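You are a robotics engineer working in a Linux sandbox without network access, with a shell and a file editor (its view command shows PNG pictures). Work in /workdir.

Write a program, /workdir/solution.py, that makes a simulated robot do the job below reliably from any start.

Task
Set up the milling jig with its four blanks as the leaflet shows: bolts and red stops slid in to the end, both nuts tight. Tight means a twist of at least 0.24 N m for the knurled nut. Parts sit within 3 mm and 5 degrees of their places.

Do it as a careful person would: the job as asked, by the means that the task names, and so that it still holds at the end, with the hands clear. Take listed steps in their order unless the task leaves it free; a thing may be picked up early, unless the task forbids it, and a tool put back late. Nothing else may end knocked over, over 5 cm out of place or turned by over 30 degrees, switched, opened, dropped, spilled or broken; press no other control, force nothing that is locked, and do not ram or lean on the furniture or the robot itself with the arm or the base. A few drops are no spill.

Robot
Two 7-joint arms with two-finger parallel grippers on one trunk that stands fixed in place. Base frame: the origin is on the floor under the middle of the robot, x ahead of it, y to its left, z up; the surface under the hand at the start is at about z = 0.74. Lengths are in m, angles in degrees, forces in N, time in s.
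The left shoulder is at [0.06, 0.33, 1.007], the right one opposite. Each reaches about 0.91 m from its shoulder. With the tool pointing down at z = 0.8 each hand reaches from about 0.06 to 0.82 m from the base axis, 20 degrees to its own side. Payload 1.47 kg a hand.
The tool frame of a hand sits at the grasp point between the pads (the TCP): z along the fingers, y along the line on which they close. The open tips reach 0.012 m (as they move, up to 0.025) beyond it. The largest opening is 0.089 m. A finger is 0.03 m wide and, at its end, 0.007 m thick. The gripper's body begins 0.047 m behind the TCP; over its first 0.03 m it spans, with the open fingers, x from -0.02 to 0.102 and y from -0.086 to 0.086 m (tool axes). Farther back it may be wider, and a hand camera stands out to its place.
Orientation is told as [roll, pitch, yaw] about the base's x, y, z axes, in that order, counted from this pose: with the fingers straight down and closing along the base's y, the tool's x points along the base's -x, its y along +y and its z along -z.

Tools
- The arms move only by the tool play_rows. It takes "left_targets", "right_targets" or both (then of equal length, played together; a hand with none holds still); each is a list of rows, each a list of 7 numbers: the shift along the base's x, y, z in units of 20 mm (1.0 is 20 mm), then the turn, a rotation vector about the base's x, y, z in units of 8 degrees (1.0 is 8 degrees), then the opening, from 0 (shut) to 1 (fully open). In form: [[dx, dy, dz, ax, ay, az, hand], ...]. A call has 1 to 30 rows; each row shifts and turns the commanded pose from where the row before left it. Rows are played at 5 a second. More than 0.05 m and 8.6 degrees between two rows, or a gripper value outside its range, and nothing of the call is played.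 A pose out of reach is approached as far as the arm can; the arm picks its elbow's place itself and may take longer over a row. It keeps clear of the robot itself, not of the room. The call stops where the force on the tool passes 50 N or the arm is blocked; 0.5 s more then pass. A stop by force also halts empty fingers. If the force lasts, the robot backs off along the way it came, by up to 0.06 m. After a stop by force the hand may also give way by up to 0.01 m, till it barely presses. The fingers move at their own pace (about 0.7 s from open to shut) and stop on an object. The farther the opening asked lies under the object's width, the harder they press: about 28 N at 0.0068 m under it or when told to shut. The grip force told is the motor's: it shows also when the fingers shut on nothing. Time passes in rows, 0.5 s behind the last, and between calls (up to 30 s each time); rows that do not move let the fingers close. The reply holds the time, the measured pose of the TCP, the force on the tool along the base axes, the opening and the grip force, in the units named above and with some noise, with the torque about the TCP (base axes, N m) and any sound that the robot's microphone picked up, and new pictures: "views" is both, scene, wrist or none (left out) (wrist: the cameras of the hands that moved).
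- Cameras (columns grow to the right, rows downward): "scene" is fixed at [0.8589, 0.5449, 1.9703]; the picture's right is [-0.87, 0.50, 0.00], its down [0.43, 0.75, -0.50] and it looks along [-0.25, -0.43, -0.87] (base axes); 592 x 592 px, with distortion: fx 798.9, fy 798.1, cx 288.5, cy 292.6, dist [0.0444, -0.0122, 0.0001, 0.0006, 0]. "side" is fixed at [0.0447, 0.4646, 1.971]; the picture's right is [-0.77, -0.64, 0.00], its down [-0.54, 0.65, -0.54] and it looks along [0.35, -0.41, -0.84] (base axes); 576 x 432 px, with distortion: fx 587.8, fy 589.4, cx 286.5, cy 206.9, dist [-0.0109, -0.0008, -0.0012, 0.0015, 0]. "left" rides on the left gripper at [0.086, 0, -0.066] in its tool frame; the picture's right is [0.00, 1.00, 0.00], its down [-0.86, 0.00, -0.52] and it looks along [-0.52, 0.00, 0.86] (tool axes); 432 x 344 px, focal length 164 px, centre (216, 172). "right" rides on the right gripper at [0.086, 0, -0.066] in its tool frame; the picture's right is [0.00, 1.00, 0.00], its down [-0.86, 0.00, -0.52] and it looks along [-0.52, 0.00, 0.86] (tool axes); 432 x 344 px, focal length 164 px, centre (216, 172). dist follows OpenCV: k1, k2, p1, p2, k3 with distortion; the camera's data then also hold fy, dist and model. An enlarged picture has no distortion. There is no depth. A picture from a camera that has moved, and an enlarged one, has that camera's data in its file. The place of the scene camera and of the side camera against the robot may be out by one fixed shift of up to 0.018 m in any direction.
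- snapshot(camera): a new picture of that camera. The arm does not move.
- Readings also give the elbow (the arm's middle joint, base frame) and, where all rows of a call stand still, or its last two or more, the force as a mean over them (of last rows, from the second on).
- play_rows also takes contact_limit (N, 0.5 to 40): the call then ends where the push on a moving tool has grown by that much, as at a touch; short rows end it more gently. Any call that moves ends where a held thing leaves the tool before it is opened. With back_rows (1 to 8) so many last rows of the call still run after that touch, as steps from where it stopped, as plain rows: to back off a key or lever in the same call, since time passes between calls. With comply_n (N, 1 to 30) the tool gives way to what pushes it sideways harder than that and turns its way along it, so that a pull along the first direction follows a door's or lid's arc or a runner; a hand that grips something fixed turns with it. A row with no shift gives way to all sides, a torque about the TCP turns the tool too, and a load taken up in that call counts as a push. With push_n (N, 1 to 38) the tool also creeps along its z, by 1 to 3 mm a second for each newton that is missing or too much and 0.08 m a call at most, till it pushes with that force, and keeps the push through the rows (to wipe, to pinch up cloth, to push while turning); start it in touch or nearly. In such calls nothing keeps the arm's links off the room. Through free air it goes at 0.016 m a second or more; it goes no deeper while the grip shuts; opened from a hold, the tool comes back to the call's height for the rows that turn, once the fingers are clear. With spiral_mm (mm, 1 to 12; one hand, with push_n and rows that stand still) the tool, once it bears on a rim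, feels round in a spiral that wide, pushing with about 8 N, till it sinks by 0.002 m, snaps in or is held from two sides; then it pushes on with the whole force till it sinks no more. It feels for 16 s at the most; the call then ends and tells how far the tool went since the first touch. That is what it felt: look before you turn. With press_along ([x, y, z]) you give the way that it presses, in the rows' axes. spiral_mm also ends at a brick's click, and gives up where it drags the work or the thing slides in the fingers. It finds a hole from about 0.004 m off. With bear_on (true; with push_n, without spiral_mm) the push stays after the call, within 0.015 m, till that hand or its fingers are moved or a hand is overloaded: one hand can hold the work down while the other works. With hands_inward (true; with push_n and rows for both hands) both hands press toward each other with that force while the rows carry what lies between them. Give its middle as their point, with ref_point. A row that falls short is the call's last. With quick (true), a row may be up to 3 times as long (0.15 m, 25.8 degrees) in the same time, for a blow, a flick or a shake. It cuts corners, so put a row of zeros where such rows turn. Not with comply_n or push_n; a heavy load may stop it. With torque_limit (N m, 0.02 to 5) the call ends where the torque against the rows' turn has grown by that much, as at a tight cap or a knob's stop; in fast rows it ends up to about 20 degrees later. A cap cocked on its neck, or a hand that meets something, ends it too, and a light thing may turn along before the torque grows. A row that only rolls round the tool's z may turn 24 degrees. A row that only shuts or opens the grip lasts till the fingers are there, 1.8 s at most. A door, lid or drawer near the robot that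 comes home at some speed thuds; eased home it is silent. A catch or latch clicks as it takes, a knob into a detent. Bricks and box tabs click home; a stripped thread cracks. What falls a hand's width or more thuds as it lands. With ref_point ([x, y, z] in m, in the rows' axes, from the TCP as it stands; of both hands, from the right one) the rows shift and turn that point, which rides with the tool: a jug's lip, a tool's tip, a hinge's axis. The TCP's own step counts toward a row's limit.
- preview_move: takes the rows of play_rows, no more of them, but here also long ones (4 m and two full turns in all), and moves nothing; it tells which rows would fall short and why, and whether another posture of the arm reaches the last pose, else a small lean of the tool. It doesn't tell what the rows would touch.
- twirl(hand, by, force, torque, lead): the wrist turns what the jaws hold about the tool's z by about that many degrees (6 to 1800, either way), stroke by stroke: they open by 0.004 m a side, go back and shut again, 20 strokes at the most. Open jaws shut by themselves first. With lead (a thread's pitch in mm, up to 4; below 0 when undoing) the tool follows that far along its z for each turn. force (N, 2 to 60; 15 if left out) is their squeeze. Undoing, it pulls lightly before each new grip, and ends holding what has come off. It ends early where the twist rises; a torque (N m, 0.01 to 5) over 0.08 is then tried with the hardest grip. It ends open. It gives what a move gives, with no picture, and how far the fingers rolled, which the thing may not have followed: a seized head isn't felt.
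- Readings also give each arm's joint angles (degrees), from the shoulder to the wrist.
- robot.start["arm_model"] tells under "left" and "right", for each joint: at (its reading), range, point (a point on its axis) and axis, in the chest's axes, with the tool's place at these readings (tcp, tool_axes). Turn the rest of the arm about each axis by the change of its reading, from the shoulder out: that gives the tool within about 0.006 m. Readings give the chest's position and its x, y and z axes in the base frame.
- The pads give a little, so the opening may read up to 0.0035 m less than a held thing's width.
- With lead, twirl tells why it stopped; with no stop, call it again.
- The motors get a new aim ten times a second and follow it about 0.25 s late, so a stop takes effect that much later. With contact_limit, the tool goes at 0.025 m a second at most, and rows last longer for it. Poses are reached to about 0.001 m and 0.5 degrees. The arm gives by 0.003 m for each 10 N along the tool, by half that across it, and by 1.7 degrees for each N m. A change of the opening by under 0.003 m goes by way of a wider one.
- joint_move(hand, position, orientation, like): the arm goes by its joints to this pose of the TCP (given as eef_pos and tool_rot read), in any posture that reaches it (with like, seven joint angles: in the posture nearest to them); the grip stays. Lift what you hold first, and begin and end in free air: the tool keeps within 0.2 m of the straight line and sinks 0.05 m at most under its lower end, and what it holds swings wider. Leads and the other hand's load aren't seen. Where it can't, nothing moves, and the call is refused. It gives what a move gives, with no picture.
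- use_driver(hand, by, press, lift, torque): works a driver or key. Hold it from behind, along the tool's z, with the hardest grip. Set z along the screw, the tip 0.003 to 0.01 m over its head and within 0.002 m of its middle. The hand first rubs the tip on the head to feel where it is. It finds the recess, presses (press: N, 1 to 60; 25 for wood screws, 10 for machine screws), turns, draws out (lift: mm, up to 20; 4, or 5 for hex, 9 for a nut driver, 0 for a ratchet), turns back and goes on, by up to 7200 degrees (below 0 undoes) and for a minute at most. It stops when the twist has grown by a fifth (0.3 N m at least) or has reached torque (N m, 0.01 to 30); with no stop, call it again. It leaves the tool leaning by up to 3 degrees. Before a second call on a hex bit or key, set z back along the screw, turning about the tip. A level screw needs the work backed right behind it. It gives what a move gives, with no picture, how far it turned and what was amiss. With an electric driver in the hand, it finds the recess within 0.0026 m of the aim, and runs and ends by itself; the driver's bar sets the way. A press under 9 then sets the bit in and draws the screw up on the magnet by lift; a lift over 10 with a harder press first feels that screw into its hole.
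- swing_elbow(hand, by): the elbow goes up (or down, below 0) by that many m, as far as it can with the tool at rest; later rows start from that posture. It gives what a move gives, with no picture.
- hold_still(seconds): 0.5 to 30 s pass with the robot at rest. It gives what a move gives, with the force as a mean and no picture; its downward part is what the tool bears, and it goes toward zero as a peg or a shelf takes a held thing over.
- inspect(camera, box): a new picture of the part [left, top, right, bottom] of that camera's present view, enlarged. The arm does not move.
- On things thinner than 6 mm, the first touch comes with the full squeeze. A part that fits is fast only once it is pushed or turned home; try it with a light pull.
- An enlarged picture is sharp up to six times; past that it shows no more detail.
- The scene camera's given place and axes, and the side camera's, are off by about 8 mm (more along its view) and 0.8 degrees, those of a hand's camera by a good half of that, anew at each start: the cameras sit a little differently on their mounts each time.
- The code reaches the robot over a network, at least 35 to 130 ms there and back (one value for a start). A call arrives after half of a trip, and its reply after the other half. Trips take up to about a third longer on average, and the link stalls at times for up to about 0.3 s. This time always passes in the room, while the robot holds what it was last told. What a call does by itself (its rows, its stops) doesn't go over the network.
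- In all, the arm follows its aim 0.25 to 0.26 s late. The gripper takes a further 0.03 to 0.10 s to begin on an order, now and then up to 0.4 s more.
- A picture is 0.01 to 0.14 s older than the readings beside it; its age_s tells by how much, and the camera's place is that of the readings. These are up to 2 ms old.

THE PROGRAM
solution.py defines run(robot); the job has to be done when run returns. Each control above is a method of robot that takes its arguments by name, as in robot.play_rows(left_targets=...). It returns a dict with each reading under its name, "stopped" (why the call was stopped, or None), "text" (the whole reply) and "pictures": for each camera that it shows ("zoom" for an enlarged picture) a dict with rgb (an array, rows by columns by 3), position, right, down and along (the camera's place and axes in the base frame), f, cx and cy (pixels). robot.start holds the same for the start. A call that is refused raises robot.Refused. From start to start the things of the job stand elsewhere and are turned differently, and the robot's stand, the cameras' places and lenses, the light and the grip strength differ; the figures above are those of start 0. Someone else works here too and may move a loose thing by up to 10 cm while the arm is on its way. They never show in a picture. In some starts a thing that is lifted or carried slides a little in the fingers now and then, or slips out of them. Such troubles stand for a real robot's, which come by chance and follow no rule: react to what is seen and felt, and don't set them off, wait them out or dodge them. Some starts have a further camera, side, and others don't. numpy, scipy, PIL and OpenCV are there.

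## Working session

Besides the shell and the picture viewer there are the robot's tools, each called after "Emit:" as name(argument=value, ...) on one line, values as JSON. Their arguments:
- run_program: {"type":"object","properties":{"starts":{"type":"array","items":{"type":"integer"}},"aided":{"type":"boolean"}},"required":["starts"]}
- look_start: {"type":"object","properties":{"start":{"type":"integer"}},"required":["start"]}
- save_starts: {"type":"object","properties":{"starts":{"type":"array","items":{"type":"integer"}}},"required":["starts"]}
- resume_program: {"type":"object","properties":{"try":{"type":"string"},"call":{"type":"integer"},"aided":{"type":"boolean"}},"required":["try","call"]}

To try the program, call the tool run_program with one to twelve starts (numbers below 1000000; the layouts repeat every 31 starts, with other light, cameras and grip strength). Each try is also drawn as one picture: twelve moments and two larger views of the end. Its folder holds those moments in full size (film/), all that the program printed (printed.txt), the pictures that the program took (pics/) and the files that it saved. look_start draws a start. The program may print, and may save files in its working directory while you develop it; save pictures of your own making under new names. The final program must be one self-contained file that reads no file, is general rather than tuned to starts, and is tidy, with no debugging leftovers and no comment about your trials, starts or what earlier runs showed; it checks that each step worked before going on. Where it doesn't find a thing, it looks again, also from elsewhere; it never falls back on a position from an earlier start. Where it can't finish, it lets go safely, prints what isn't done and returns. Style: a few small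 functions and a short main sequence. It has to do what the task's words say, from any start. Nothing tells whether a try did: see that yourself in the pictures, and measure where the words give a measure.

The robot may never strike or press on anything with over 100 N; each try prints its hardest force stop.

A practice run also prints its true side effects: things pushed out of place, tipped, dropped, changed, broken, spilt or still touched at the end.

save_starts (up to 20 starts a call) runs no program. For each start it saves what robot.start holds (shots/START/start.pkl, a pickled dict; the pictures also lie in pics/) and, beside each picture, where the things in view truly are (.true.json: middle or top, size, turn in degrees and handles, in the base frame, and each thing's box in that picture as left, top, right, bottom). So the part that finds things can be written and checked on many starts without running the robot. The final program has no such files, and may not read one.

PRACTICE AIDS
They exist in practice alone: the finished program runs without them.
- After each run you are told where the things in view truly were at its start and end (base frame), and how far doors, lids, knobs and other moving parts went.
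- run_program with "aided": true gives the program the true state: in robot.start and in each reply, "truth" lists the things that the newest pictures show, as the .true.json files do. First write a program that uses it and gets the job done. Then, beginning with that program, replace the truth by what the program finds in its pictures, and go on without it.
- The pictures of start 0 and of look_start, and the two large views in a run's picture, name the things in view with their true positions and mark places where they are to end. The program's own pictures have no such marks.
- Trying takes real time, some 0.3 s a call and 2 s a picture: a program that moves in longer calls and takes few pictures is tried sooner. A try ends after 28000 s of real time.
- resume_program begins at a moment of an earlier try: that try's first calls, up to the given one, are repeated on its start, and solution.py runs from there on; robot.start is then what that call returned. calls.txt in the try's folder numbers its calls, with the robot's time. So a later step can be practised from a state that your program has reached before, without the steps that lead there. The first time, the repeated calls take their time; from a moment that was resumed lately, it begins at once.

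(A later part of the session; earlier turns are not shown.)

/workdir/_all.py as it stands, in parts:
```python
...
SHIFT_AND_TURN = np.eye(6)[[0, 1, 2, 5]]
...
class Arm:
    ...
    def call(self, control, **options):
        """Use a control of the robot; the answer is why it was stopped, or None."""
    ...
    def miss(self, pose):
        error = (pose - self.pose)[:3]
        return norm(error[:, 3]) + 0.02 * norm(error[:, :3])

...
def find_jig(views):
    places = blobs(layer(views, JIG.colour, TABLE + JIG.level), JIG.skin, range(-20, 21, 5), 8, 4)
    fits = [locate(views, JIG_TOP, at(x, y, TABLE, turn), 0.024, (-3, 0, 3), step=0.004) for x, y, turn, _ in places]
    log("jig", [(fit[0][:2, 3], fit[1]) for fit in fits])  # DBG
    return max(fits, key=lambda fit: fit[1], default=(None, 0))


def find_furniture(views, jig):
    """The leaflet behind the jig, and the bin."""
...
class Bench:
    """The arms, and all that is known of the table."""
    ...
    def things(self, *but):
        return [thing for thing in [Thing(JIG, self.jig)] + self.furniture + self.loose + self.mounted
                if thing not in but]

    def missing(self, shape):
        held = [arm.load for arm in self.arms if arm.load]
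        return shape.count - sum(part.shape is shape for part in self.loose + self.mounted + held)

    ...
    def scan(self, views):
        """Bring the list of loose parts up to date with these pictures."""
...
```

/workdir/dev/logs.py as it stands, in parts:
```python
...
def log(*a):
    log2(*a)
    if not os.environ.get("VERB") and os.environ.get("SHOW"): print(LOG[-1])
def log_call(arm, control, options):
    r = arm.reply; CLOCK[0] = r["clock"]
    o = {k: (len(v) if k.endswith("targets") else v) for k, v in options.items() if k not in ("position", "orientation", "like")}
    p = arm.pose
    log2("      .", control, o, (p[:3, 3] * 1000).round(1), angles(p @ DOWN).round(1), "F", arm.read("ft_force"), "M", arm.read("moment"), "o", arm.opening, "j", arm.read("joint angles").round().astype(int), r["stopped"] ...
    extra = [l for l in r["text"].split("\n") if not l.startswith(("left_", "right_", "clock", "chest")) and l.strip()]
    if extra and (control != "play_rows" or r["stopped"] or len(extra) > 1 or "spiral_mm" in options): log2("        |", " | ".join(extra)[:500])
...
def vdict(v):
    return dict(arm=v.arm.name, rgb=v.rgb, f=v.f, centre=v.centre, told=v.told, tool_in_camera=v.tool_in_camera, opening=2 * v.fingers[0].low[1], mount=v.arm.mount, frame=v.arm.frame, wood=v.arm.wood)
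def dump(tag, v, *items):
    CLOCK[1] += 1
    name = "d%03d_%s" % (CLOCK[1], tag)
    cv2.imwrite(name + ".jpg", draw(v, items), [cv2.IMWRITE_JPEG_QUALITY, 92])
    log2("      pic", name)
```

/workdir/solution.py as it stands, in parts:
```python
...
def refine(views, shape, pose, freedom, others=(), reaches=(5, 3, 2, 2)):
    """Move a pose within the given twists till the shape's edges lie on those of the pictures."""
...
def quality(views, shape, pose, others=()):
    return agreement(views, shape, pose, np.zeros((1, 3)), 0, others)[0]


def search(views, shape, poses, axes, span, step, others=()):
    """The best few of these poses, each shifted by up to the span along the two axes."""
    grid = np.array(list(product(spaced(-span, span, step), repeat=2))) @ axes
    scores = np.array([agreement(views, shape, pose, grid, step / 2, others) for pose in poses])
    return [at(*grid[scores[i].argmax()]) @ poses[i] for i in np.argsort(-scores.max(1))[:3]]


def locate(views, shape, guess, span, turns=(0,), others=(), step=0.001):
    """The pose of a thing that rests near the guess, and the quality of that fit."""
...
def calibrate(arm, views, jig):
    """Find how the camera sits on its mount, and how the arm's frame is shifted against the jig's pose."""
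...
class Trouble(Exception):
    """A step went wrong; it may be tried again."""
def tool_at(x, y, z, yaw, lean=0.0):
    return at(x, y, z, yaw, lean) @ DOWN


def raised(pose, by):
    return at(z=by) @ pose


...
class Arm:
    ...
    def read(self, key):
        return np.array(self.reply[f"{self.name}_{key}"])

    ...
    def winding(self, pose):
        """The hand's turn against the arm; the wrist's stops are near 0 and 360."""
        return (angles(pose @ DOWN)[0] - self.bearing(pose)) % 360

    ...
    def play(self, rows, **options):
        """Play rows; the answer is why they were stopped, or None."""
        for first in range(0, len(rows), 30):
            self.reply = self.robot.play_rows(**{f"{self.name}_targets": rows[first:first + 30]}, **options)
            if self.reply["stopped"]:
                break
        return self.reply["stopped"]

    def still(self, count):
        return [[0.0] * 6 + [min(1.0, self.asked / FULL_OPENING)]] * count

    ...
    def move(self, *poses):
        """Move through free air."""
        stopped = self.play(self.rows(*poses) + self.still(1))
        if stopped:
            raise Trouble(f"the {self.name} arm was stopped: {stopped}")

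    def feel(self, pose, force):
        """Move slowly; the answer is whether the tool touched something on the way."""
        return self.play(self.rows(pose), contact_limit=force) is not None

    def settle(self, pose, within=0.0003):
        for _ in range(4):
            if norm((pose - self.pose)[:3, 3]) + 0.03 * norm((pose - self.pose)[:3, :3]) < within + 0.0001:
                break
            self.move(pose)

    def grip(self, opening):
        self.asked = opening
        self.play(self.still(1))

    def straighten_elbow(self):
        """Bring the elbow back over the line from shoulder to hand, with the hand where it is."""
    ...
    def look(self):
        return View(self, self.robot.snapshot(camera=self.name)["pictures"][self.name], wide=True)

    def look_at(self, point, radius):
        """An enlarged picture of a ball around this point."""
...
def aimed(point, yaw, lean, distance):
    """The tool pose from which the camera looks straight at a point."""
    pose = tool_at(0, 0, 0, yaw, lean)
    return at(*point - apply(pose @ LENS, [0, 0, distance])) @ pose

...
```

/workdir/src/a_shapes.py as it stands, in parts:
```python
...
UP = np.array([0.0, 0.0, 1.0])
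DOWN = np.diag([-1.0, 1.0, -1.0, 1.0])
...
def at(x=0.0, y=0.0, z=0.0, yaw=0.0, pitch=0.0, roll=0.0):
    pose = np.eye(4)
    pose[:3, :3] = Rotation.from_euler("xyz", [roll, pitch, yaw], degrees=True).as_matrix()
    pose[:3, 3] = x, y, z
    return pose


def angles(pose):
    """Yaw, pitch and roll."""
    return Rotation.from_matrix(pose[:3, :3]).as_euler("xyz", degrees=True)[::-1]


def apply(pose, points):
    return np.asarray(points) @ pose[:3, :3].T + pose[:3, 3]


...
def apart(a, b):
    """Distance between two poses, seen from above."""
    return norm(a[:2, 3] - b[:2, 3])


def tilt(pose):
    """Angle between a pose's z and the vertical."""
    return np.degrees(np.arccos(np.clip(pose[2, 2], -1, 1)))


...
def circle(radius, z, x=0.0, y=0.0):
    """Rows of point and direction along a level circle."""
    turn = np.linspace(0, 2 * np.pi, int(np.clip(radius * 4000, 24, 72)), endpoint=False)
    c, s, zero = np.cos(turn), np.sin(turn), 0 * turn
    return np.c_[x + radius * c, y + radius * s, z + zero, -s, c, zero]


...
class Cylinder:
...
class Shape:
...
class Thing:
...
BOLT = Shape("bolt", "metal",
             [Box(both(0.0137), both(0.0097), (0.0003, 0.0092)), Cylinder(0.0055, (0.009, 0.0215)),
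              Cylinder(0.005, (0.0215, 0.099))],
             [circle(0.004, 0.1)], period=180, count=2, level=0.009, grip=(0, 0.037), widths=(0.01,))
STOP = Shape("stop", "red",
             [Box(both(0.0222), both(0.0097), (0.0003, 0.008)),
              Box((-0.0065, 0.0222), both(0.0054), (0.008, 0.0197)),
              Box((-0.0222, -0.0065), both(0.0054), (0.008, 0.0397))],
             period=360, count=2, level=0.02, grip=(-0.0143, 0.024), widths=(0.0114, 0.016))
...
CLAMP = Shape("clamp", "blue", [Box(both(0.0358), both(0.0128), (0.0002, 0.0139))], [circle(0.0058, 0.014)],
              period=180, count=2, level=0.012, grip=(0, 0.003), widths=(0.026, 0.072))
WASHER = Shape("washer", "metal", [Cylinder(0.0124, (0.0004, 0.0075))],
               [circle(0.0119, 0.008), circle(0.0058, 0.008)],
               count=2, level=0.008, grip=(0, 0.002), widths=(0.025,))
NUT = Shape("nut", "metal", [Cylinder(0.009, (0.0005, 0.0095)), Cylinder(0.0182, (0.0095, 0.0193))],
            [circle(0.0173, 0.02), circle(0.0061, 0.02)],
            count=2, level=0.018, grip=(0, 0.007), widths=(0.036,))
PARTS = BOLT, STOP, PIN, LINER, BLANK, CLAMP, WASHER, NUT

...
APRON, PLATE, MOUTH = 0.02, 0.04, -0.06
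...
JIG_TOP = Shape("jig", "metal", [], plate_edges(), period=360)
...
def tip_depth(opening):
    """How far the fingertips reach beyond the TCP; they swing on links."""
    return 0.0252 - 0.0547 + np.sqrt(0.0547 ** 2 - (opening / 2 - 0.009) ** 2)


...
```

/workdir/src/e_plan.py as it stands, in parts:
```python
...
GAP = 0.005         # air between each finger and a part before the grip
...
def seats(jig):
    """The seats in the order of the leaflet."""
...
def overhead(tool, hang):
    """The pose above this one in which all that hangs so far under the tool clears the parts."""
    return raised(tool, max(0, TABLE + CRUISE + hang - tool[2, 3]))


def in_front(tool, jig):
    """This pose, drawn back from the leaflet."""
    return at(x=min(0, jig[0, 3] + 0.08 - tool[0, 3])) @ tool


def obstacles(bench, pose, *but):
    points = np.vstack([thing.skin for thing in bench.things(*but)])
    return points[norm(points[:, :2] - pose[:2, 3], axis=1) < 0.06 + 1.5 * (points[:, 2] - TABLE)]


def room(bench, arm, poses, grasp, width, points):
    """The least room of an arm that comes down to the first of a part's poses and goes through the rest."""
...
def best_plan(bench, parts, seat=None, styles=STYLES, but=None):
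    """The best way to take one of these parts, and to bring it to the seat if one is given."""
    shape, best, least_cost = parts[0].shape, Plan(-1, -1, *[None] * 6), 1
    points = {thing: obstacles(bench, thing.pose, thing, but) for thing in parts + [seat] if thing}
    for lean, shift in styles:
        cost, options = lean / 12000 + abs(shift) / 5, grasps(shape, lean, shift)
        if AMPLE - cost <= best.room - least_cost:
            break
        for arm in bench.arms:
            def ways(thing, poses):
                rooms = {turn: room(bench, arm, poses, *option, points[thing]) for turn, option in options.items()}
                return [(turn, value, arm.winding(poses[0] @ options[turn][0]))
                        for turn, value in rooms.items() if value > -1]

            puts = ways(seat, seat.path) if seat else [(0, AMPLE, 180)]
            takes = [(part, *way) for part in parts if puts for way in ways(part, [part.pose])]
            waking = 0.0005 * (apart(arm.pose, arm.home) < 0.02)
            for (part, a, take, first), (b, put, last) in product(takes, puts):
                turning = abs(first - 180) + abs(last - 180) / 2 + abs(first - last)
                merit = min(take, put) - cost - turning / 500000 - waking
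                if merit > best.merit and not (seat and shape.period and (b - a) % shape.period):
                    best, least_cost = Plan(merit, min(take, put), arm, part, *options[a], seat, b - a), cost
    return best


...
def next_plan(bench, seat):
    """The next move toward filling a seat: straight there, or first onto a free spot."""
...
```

```bash
cd /workdir; python - <<'EOF'
p='src/e_plan.py'; s=open(p).read()
s=s.replace('''                merit = min(take, put) - cost - turning / 500000 - waking
''','''                crossing = max(0, -arm.side * part.pose[1, 3] - 0.1)
                merit = min(take, put) - cost - turning / 500000 - crossing / 200 - waking
''')
open(p,'w').write(s)
EOF
cat > src/f_act.py <<'EOF'


# ---------------------------------------------------------------- handling

def hang(arm):
    """How far the fingers and their load reach under the TCP."""
    depth = 0.027
    if arm.load:
        depth = max(depth, -(arm.load.skin @ arm.pose[2, :3]).min())
    return depth


def travel(bench, arm, goal):
    """Go up, over and down to a pose, passing in front of the leaflet."""
    up, over = overhead(arm.pose, hang(arm)), overhead(goal, hang(arm))
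    stops = [arm.pose]
    for pose in (up, in_front(up, bench.jig), in_front(over, bench.jig), over):
        if norm(pose - stops[-1]) > 0.004:
            stops.append(pose)
    arm.move(*stops[1:])
    arm.settle(over, 0.004)
    arm.settle(goal, 0.002)


def call_on(bench, arm):
    """Send the other arm home, and give this one a good posture."""
    for other in bench.arms:
        if other is not arm and apart(other.pose, other.home) > 0.02:
            travel(bench, other, other.home)
    if abs(arm.read("joint angles")[2]) > 50 and not arm.load:
        arm.move(overhead(in_front(arm.pose, bench.jig), 0.1))
        arm.straighten_elbow()


def measure(bench, arm, part, span=0.006):
    """Look closely at a part that rests on something; the answer is its pose, or None."""
    view = arm.look_at(part.middle, max(0.04, 0.7 * part.shape.height))
    others = bench.things(part)
    turns = [a + b for a in range(0, part.shape.period, 180) for b in (-6, 0, 6)] or [0]
    pose, score = locate([view], part.shape, part.pose, span, turns, others)
    log("   measure", part.shape.name, (pose - part.pose)[:3, 3] * 1000, angles(inv(part.pose) @ pose)[0], score)  # DBG
    dump("measure_" + part.shape.name, view, (part.shape, pose, others))  # DBG
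    return pose if score > 0.35 else None


def take(bench, plan):
    arm, part = plan.arm, plan.part
    call_on(bench, arm)
    arm.asked = plan.width + 2 * GAP
    travel(bench, arm, overhead(part.pose @ plan.grasp, hang(arm)))
    before = part.pose
    bench.scan([arm.look()])
    if part.pose is not before:
        raise Trouble(f"a {part.shape.name} has been moved")
    hover = part.shape.height - part.shape.grip[1] + 0.02
    arm.move(raised(part.pose @ plan.grasp, hover))
    pose = measure(bench, arm, part)
    if pose is None:
        bench.loose.remove(part)
        raise Trouble(f"a {part.shape.name} is no longer where it was")
    part.pose = pose
    space = room(bench, arm, [pose], plan.grasp, plan.width, obstacles(bench, pose, part))
    if abs(angles(inv(before) @ pose)[0]) > 30 or space < min(0.002, plan.room - 0.002):
        raise Trouble(f"the way to a {part.shape.name} is not as planned")
    tool = pose @ plan.grasp
    arm.move(raised(tool, hover - 0.017))
    arm.settle(raised(tool, hover - 0.017), 0.0008)
    if arm.feel(tool, 4) and arm.miss(tool) > 0.003:
        raise Trouble(f"the fingers met something on the way to a {part.shape.name}")
    arm.grip(0)
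    if abs(arm.opening - plan.width + 0.001) > 0.0035:
        raise Trouble(f"the fingers missed a {part.shape.name}")
    bench.loose.remove(part)
    arm.load, arm.width = Thing(part.shape, inv(arm.pose) @ pose), plan.width


def check_load(bench, arm, view):
    """Measure how the load sits in the fingers, also after a slide."""
    shape, tool = arm.load.shape, arm.pose
    x, y, z = tool[:3, :3].T
    expected, none = tool @ arm.load.pose, np.zeros(3)
    firm = [np.r_[x, none], np.r_[y, none]] + [np.r_[none, expected[:3, 2]]] * bool(shape.period)
    pose = refine([view], shape, expected, np.array(firm), reaches=(4, 3, 2, 2))
    pads = tool @ at(z=tip_depth(arm.width) - 0.008)
    tilted = [pads @ at(pitch=angle) @ inv(pads) @ expected for angle in range(-15, 16, 3)]
    loose = np.array(firm + [np.r_[z, none], np.r_[none, y]])
    slid = max((refine([view], shape, guess, loose) for guess in search([view], shape, tilted, [x, z], 0.012, 0.001)),
               key=lambda fit: quality([view], shape, fit))
    scores = quality([view], shape, pose), quality([view], shape, slid)
    log("   hold", shape.name, (inv(tool) @ (pose - expected))[:3, 3] * 1000, angles(inv(expected) @ pose), "| slid", (inv(tool) @ (slid - expected))[:3, 3] * 1000, angles(inv(expected) @ slid), scores)  # DBG
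    if scores[1] > scores[0] + 0.04 and (tilt(inv(pose) @ slid) > 1.5 or abs(slid - pose)[2, 3] > 0.0012):
        log("   SLID")  # DBG
        pose = slid
    arm.load.pose = inv(tool) @ pose


def sight(bench, arm, seat):
    """Measure the load and its seat in one picture; the answer is how the seat is shifted from where it was thought."""
    load = Thing(arm.load.shape, arm.pose @ arm.load.pose)
    view = arm.look_at((load.middle + seat.entry[:3, 3]) / 2 - 0.01 * UP, 0.07)
    check_load(bench, arm, view)
    load.pose = arm.pose @ arm.load.pose
    others = bench.things()[1:] + [load]
    jig = refine([view], JIG_TOP, bench.jig, SHIFT_AND_TURN, others, reaches=(7, 4, 3, 2))
    shift = jig @ inv(bench.jig)
    log("   jig", (shift @ seat.entry - seat.entry)[:3, 3] * 1000, angles(shift)[0], quality([view], JIG_TOP, jig, others))  # DBG
    items = [(load.shape, load.pose), (JIG_TOP, jig, others)]  # DBG
    if seat.shape in (CLAMP, WASHER, NUT):
        end = shift @ raised(seat.entry, -0.004)
        pose, score = locate([view], BOLT_END, end, 0.003, others=[load], step=0.0005)
        log("   bolt end", (pose - end)[:3, 3] * 1000, score)  # DBG
        items.append((BOLT_END, pose, [load]))  # DBG
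        if score > 0.3:
            shift = pose @ inv(end) @ shift
    dump("sight_" + seat.shape.name, view, *items)  # DBG
    return shift


def slide_in(arm, entry, end):
    """Set the load on the apron and push it along the slot to the end."""
    arm.move(raised(entry, 0.004))
    arm.settle(raised(entry, 0.004), 0.0005)
    if not arm.feel(raised(entry, -0.004), 2.5):
        raise Trouble("the apron wasn't felt")
    height = arm.pose[2, 3] - entry[2, 3] - 0.0003
    log("   apron", height * 1000)  # DBG
    arm.feel(raised(end + 0.003 * (end - entry) / apart(end, entry), height), 8)
    log("   slid to", (arm.pose - end)[:3, 3] * 1000)  # DBG
    return apart(arm.pose, end) < 0.002


def lower_in(arm, entry, end):
    """Lower the load into its hole, or over its bolt."""
    arm.move(entry)
    arm.settle(entry, 0.0005)
    arm.feel(raised(end, -0.003), 8)
    log("   lowered to", (arm.pose - end)[:3, 3] * 1000)  # DBG
    if 0.002 < arm.pose[2, 3] - end[2, 3]:
        arm.play(arm.still(2), push_n=12, spiral_mm=3, press_along=[0, 0, -1])
        arm.feel(raised(arm.pose, end[2, 3] - arm.pose[2, 3] - 0.002), 8)
        log("   SPIRAL to", (arm.pose - end)[:3, 3] * 1000)  # DBG
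    return arm.pose[2, 3] - end[2, 3] < 0.002


def screw_on(arm, entry, end):
    """Set the nut on its bolt and turn it till it is tight."""
    arm.move(entry)
    arm.settle(entry, 0.0004)
    arm.feel(raised(entry, -0.012), 5)
    log("   nut touches", (arm.pose - end)[:3, 3] * 1000)  # DBG
    arm.load = None
    for _ in range(4):
        arm.call("twirl", hand=arm.name, by=1800, force=15, torque=0.35, lead=1.5)
        log("   twirl", (arm.pose - end)[:3, 3] * 1000, arm.reply["text"][-600:], list(arm.reply))  # DBG
        dump("twirl", arm.look_at(arm.pose[:3, 3] - 0.025 * UP, 0.04))  # DBG
        if arm.pose[2, 3] - end[2, 3] < 0.001:
            return True
    return False


def set_down(arm, entry, end):
    arm.move(entry)
    arm.feel(raised(end, -0.004), 4)
    return arm.pose[2, 3] - end[2, 3] < 0.003


def let_go(arm):
    arm.load = None
    arm.grip(arm.width + 2 * GAP)
    arm.move(overhead(raised(arm.pose, 0.03), hang(arm)))


def put(bench, plan, final):
    arm, seat, shape = plan.arm, plan.seat, plan.seat.shape
    turn = at(yaw=plan.turn)
    fit = set_down if not final else {BOLT: slide_in, STOP: slide_in, NUT: screw_on}.get(shape, lower_in)
    for _ in range(3):
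        travel(bench, arm, raised(seat.entry @ turn @ inv(arm.load.pose), 0.06 if shape is CLAMP else 0.03))
        if final:
            shift = sight(bench, arm, seat)
        else:
            shift = np.eye(4)
            check_load(bench, arm, arm.look_at(apply(arm.pose, arm.load.middle), 0.06))
        entry, end = (shift @ pose @ turn @ inv(arm.load.pose) for pose in (seat.entry, seat.pose))
        if fit(arm, entry, end):
            break
        arm.feel(entry, 15)
    else:
        raise Trouble(f"a {shape.name} doesn't go into its place")
    part = Thing(shape, seat.pose @ turn)
    (bench.mounted if final else bench.loose).append(part)
    let_go(arm)
    pose = measure(bench, arm, part)
EOF
python - <<'EOF'
p='/workdir/src/a_shapes.py'; s=open(p).read()
s=s.replace('''PARTS = BOLT,''','''BOLT_END = Shape("bolt", "metal", [Cylinder(0.005, (-0.012, -0.001))], [circle(0.004, 0)])
PARTS = BOLT,''')
open(p,'w').write(s)
EOF
cat > src/g_main.py <<'EOF'


# ---------------------------------------------------------------- the job

def sweep(arm, x=0.0):
    """Wide pictures of an arm's half of the table, looking outward and then inward."""
    views = []
    for yaw, ahead, ys in ((90, 0.61, (0.05, 0.28, 0.5)), (270, 0.45, (0.5, 0.28, 0.05))):
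        for y in ys:
            arm.move(tool_at(ahead + x, arm.side * y, 1.0, arm.side * yaw))
            views.append(arm.look())
    return views


def close_ups(arm, jig):
    """Pictures of the jig from three sides."""
    views, point = [], apply(jig, [-0.01, 0.08 * arm.side, PLATE])
    for yaw, lean in ((270, 0), (180, 15), (90, 0)):
        arm.move(aimed(point, arm.side * yaw, lean, 0.215))
        views.append(arm.look_at(point, 0.095))
    return views


def survey(bench):
    """Find the jig, calibrate both cameras on it, and find all that stands around it."""
    views = []
    bench.arms[1].move(bench.arms[1].home)
    for arm in bench.arms:
        wide = sweep(arm)
        if bench.jig is None:
            bench.jig, score = find_jig(wide)
        close = close_ups(arm, bench.jig)
        calibrate(arm, close + wide, bench.jig)
        KEEP[arm.name], KEEP["cal" + arm.name] = wide, close  # DBG
        log("calibrated", arm.name, arm.mount[:3, 3] * 1000, angles(arm.mount), (arm.frame @ bench.jig - bench.jig)[:3, 3] * 1000, angles(arm.frame))  # DBG
        views += wide
        if arm is bench.arms[0]:
            arm.move(raised(arm.pose, 0.06), arm.home)
    pickle.dump(({k: [vdict(v) for v in vs] for k, vs in KEEP.items()}, bench.jig), open("views.pkl", "wb"))  # DBG
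    bench.furniture = find_furniture(views, bench.jig)
    bench.scan(views)
    log("missing", [(s.name, bench.missing(s)) for s in PARTS if bench.missing(s)])  # DBG


def fill(bench, seat):
    while True:
        save_state(bench)  # DBG
        plan = next_plan(bench, seat)
        log("PLAN", describe(plan), "" if plan.seat is seat else "ASIDE")  # DBG
        take(bench, plan)
        put(bench, plan, plan.seat is seat)
        if plan.seat is seat:
            return


def run(robot):
    bench = Bench(robot)
    if not load_state(bench):  # DBG
      survey(bench)
    for seat in seats(bench.jig)[len(bench.mounted):]:
        fill(bench, seat)
    for arm in bench.arms:
        travel(bench, arm, arm.home)
EOF
cat >> dev/logs.py <<'EOF'
KEEP = {}
RESUME = None
def describe(p):
    T = p.part.pose @ p.grasp; G = p.seat.pose @ at(yaw=p.turn) @ p.grasp
    return '%-6s %-5s room %4.1f from %s yaw %4.0f lean %2.0f w %.0f shift %.0f psi %3.0f -> %s yaw %4.0f psi %3.0f' % (p.part.shape.name, p.arm.name, p.room * 1000, p.part.pose[:2, 3].round(3), angles(T @ DOWN)[0], tilt(T @ DOWN), p.width * 1000, 1000 * norm((p.grasp @ at(z=tip_depth(p.width)))[:2, 3] - [p.part.shape.grip[0], 0]), p.arm.winding(T), p.seat.pose[:2, 3].round(3), angles(G @ DOWN)[0], p.arm.winding(G))
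def save_state(b):
    t = max(a.reply["clock"] for a in b.arms)
    L = lambda X: [(k.shape.name, k.pose) for k in X]
    pickle.dump((b.jig, L(b.furniture), L(b.loose), L(b.mounted), [(a.mount, a.frame, a.wood, a.asked) for a in b.arms]), open("state_%07.1f.pkl" % t, "wb"))
def load_state(b):
    if RESUME is None or b.arms[0].reply["clock"] < 1: return False
    b.jig, F, L, M, A = pickle.loads(RESUME)
    b.furniture, b.loose, b.mounted = ([Thing(globals()[n.upper()], p) for n, p in X] for X in (F, L, M))
    for a, x in zip(b.arms, A): a.mount, a.frame, a.wood, a.asked = x
    return True
EOF
cat > build.sh <<'EOF'
#!/bin/bash
# ./build.sh [state.pkl] -> dev solution ; ./build.sh final -> clean solution
cd /workdir
if [ "$1" = final ]; then
  cat src/[a-h]_*.py | grep -v '# DBG$' | sed 's/^      survey(bench)$/    survey(bench)/' > solution.py
else
  cat src/[a-h]_*.py dev/logs.py > solution.py
  [ -n "$1" ] && python -c "print('RESUME =',repr(open('$1','rb').read()))" >> solution.py
fi
python -c "import ast;ast.parse(open('solution.py').read())"; wc solution.py
EOF
chmod +x build.sh; ./build.sh
```

```text
 1222  7046 56185 solution.py
```

Emit:
run_program(starts=[0])

```text
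start 0: the program crashed; ended at 231 s after 141 calls; force stops 0; side effects: fx stop1 is still touched; picture: runs/008_start0/film.png
truly, at the start (base frame, m): bronze liner middle [0.591, 0.219, 0.757], turned -118.0 degrees; flanged blank middle [0.47, 0.26, 0.771], turned -69.0 degrees; bronze liner middle [0.344, 0.134, 0.757], turned -148.0 degrees; flanged blank middle [0.397, 0.038, 0.771], turned 137.0 degrees; bronze liner middle [0.67, 0.214, 0.757], turned 25.0 degrees; flanged blank middle [0.62, -0.025, 0.771], turned 150.0 degrees; bronze liner middle [0.601, 0.317, 0.757], turned -80.0 degrees; flanged blank middle [0.615, 0.091, 0.771], turned 164.0 degrees; slot bolt middle [0.657, -0.232, 0.79], turned -80.0 degrees; slot stop middle [0.548, -0.287, 0.76], turned -109.0 degrees; bridge clamp middle [0.548, -0.394, 0.747], turned -147.0 degrees; thick washer middle [0.628, -0.327, 0.744], turned -70.0 degrees; slot bolt middle [0.741, -0.256, 0.79], turned -51.0 degrees; slot stop middle [0.449, -0.338, 0.76], turned -118.0 degrees; bridge clamp middle [0.628, -0.128, 0.747], turned -38.0 degrees; thick washer middle [0.482, -0.507, 0.744], turned -58.0 degrees
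truly, at the end (base frame, m): bronze liner middle [0.591, 0.219, 0.757], turned -118.0 degrees; flanged blank middle [0.47, 0.26, 0.771], turned -69.0 degrees; bronze liner middle [0.344, 0.134, 0.757], turned -148.0 degrees; flanged blank middle [0.37, 0.02, 0.771], turned 137.0 degrees; bronze liner middle [0.67, 0.214, 0.757], turned 25.0 degrees; flanged blank middle [0.62, -0.025, 0.771], turned 150.0 degrees; bronze liner middle [0.601, 0.317, 0.757], turned -80.0 degrees; flanged blank middle [0.615, 0.091, 0.771], turned 164.0 degrees; slot bolt middle [0.54, 0.041, 0.81], turned -90.0 degrees; slot stop middle [0.548, -0.287, 0.76], turned -109.0 degrees; bridge clamp middle [0.548, -0.394, 0.747], turned -147.0 degrees; thick washer middle [0.628, -0.327, 0.744], turned -70.0 degrees; slot bolt middle [0.54, -0.14, 0.81], turned -90.0 degrees; slot stop middle [0.452, 0.041, 0.781], turned -90.0 degrees; bridge clamp middle [0.628, -0.128, 0.747], turned -38.0 degrees; thick washer middle [0.482, -0.507, 0.744], turned -58.0 degrees
Traceback (most recent call last):
  File "solution.py", line 1165, in run
    fill(bench, seat)
    ~~~~^^^^^^^^^^^^^
  File "solution.py", line 1155, in fill
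    put(bench, plan, plan.seat is seat)
    ~~~^^^^^^^^^^^^^^^^^^^^^^^^^^^^^^^^
  File "solution.py", line 1100, in put
    raise Trouble(f"a {shape.name} doesn't go into its place")
<run_path>.Trouble: a stop doesn't go into its place
```

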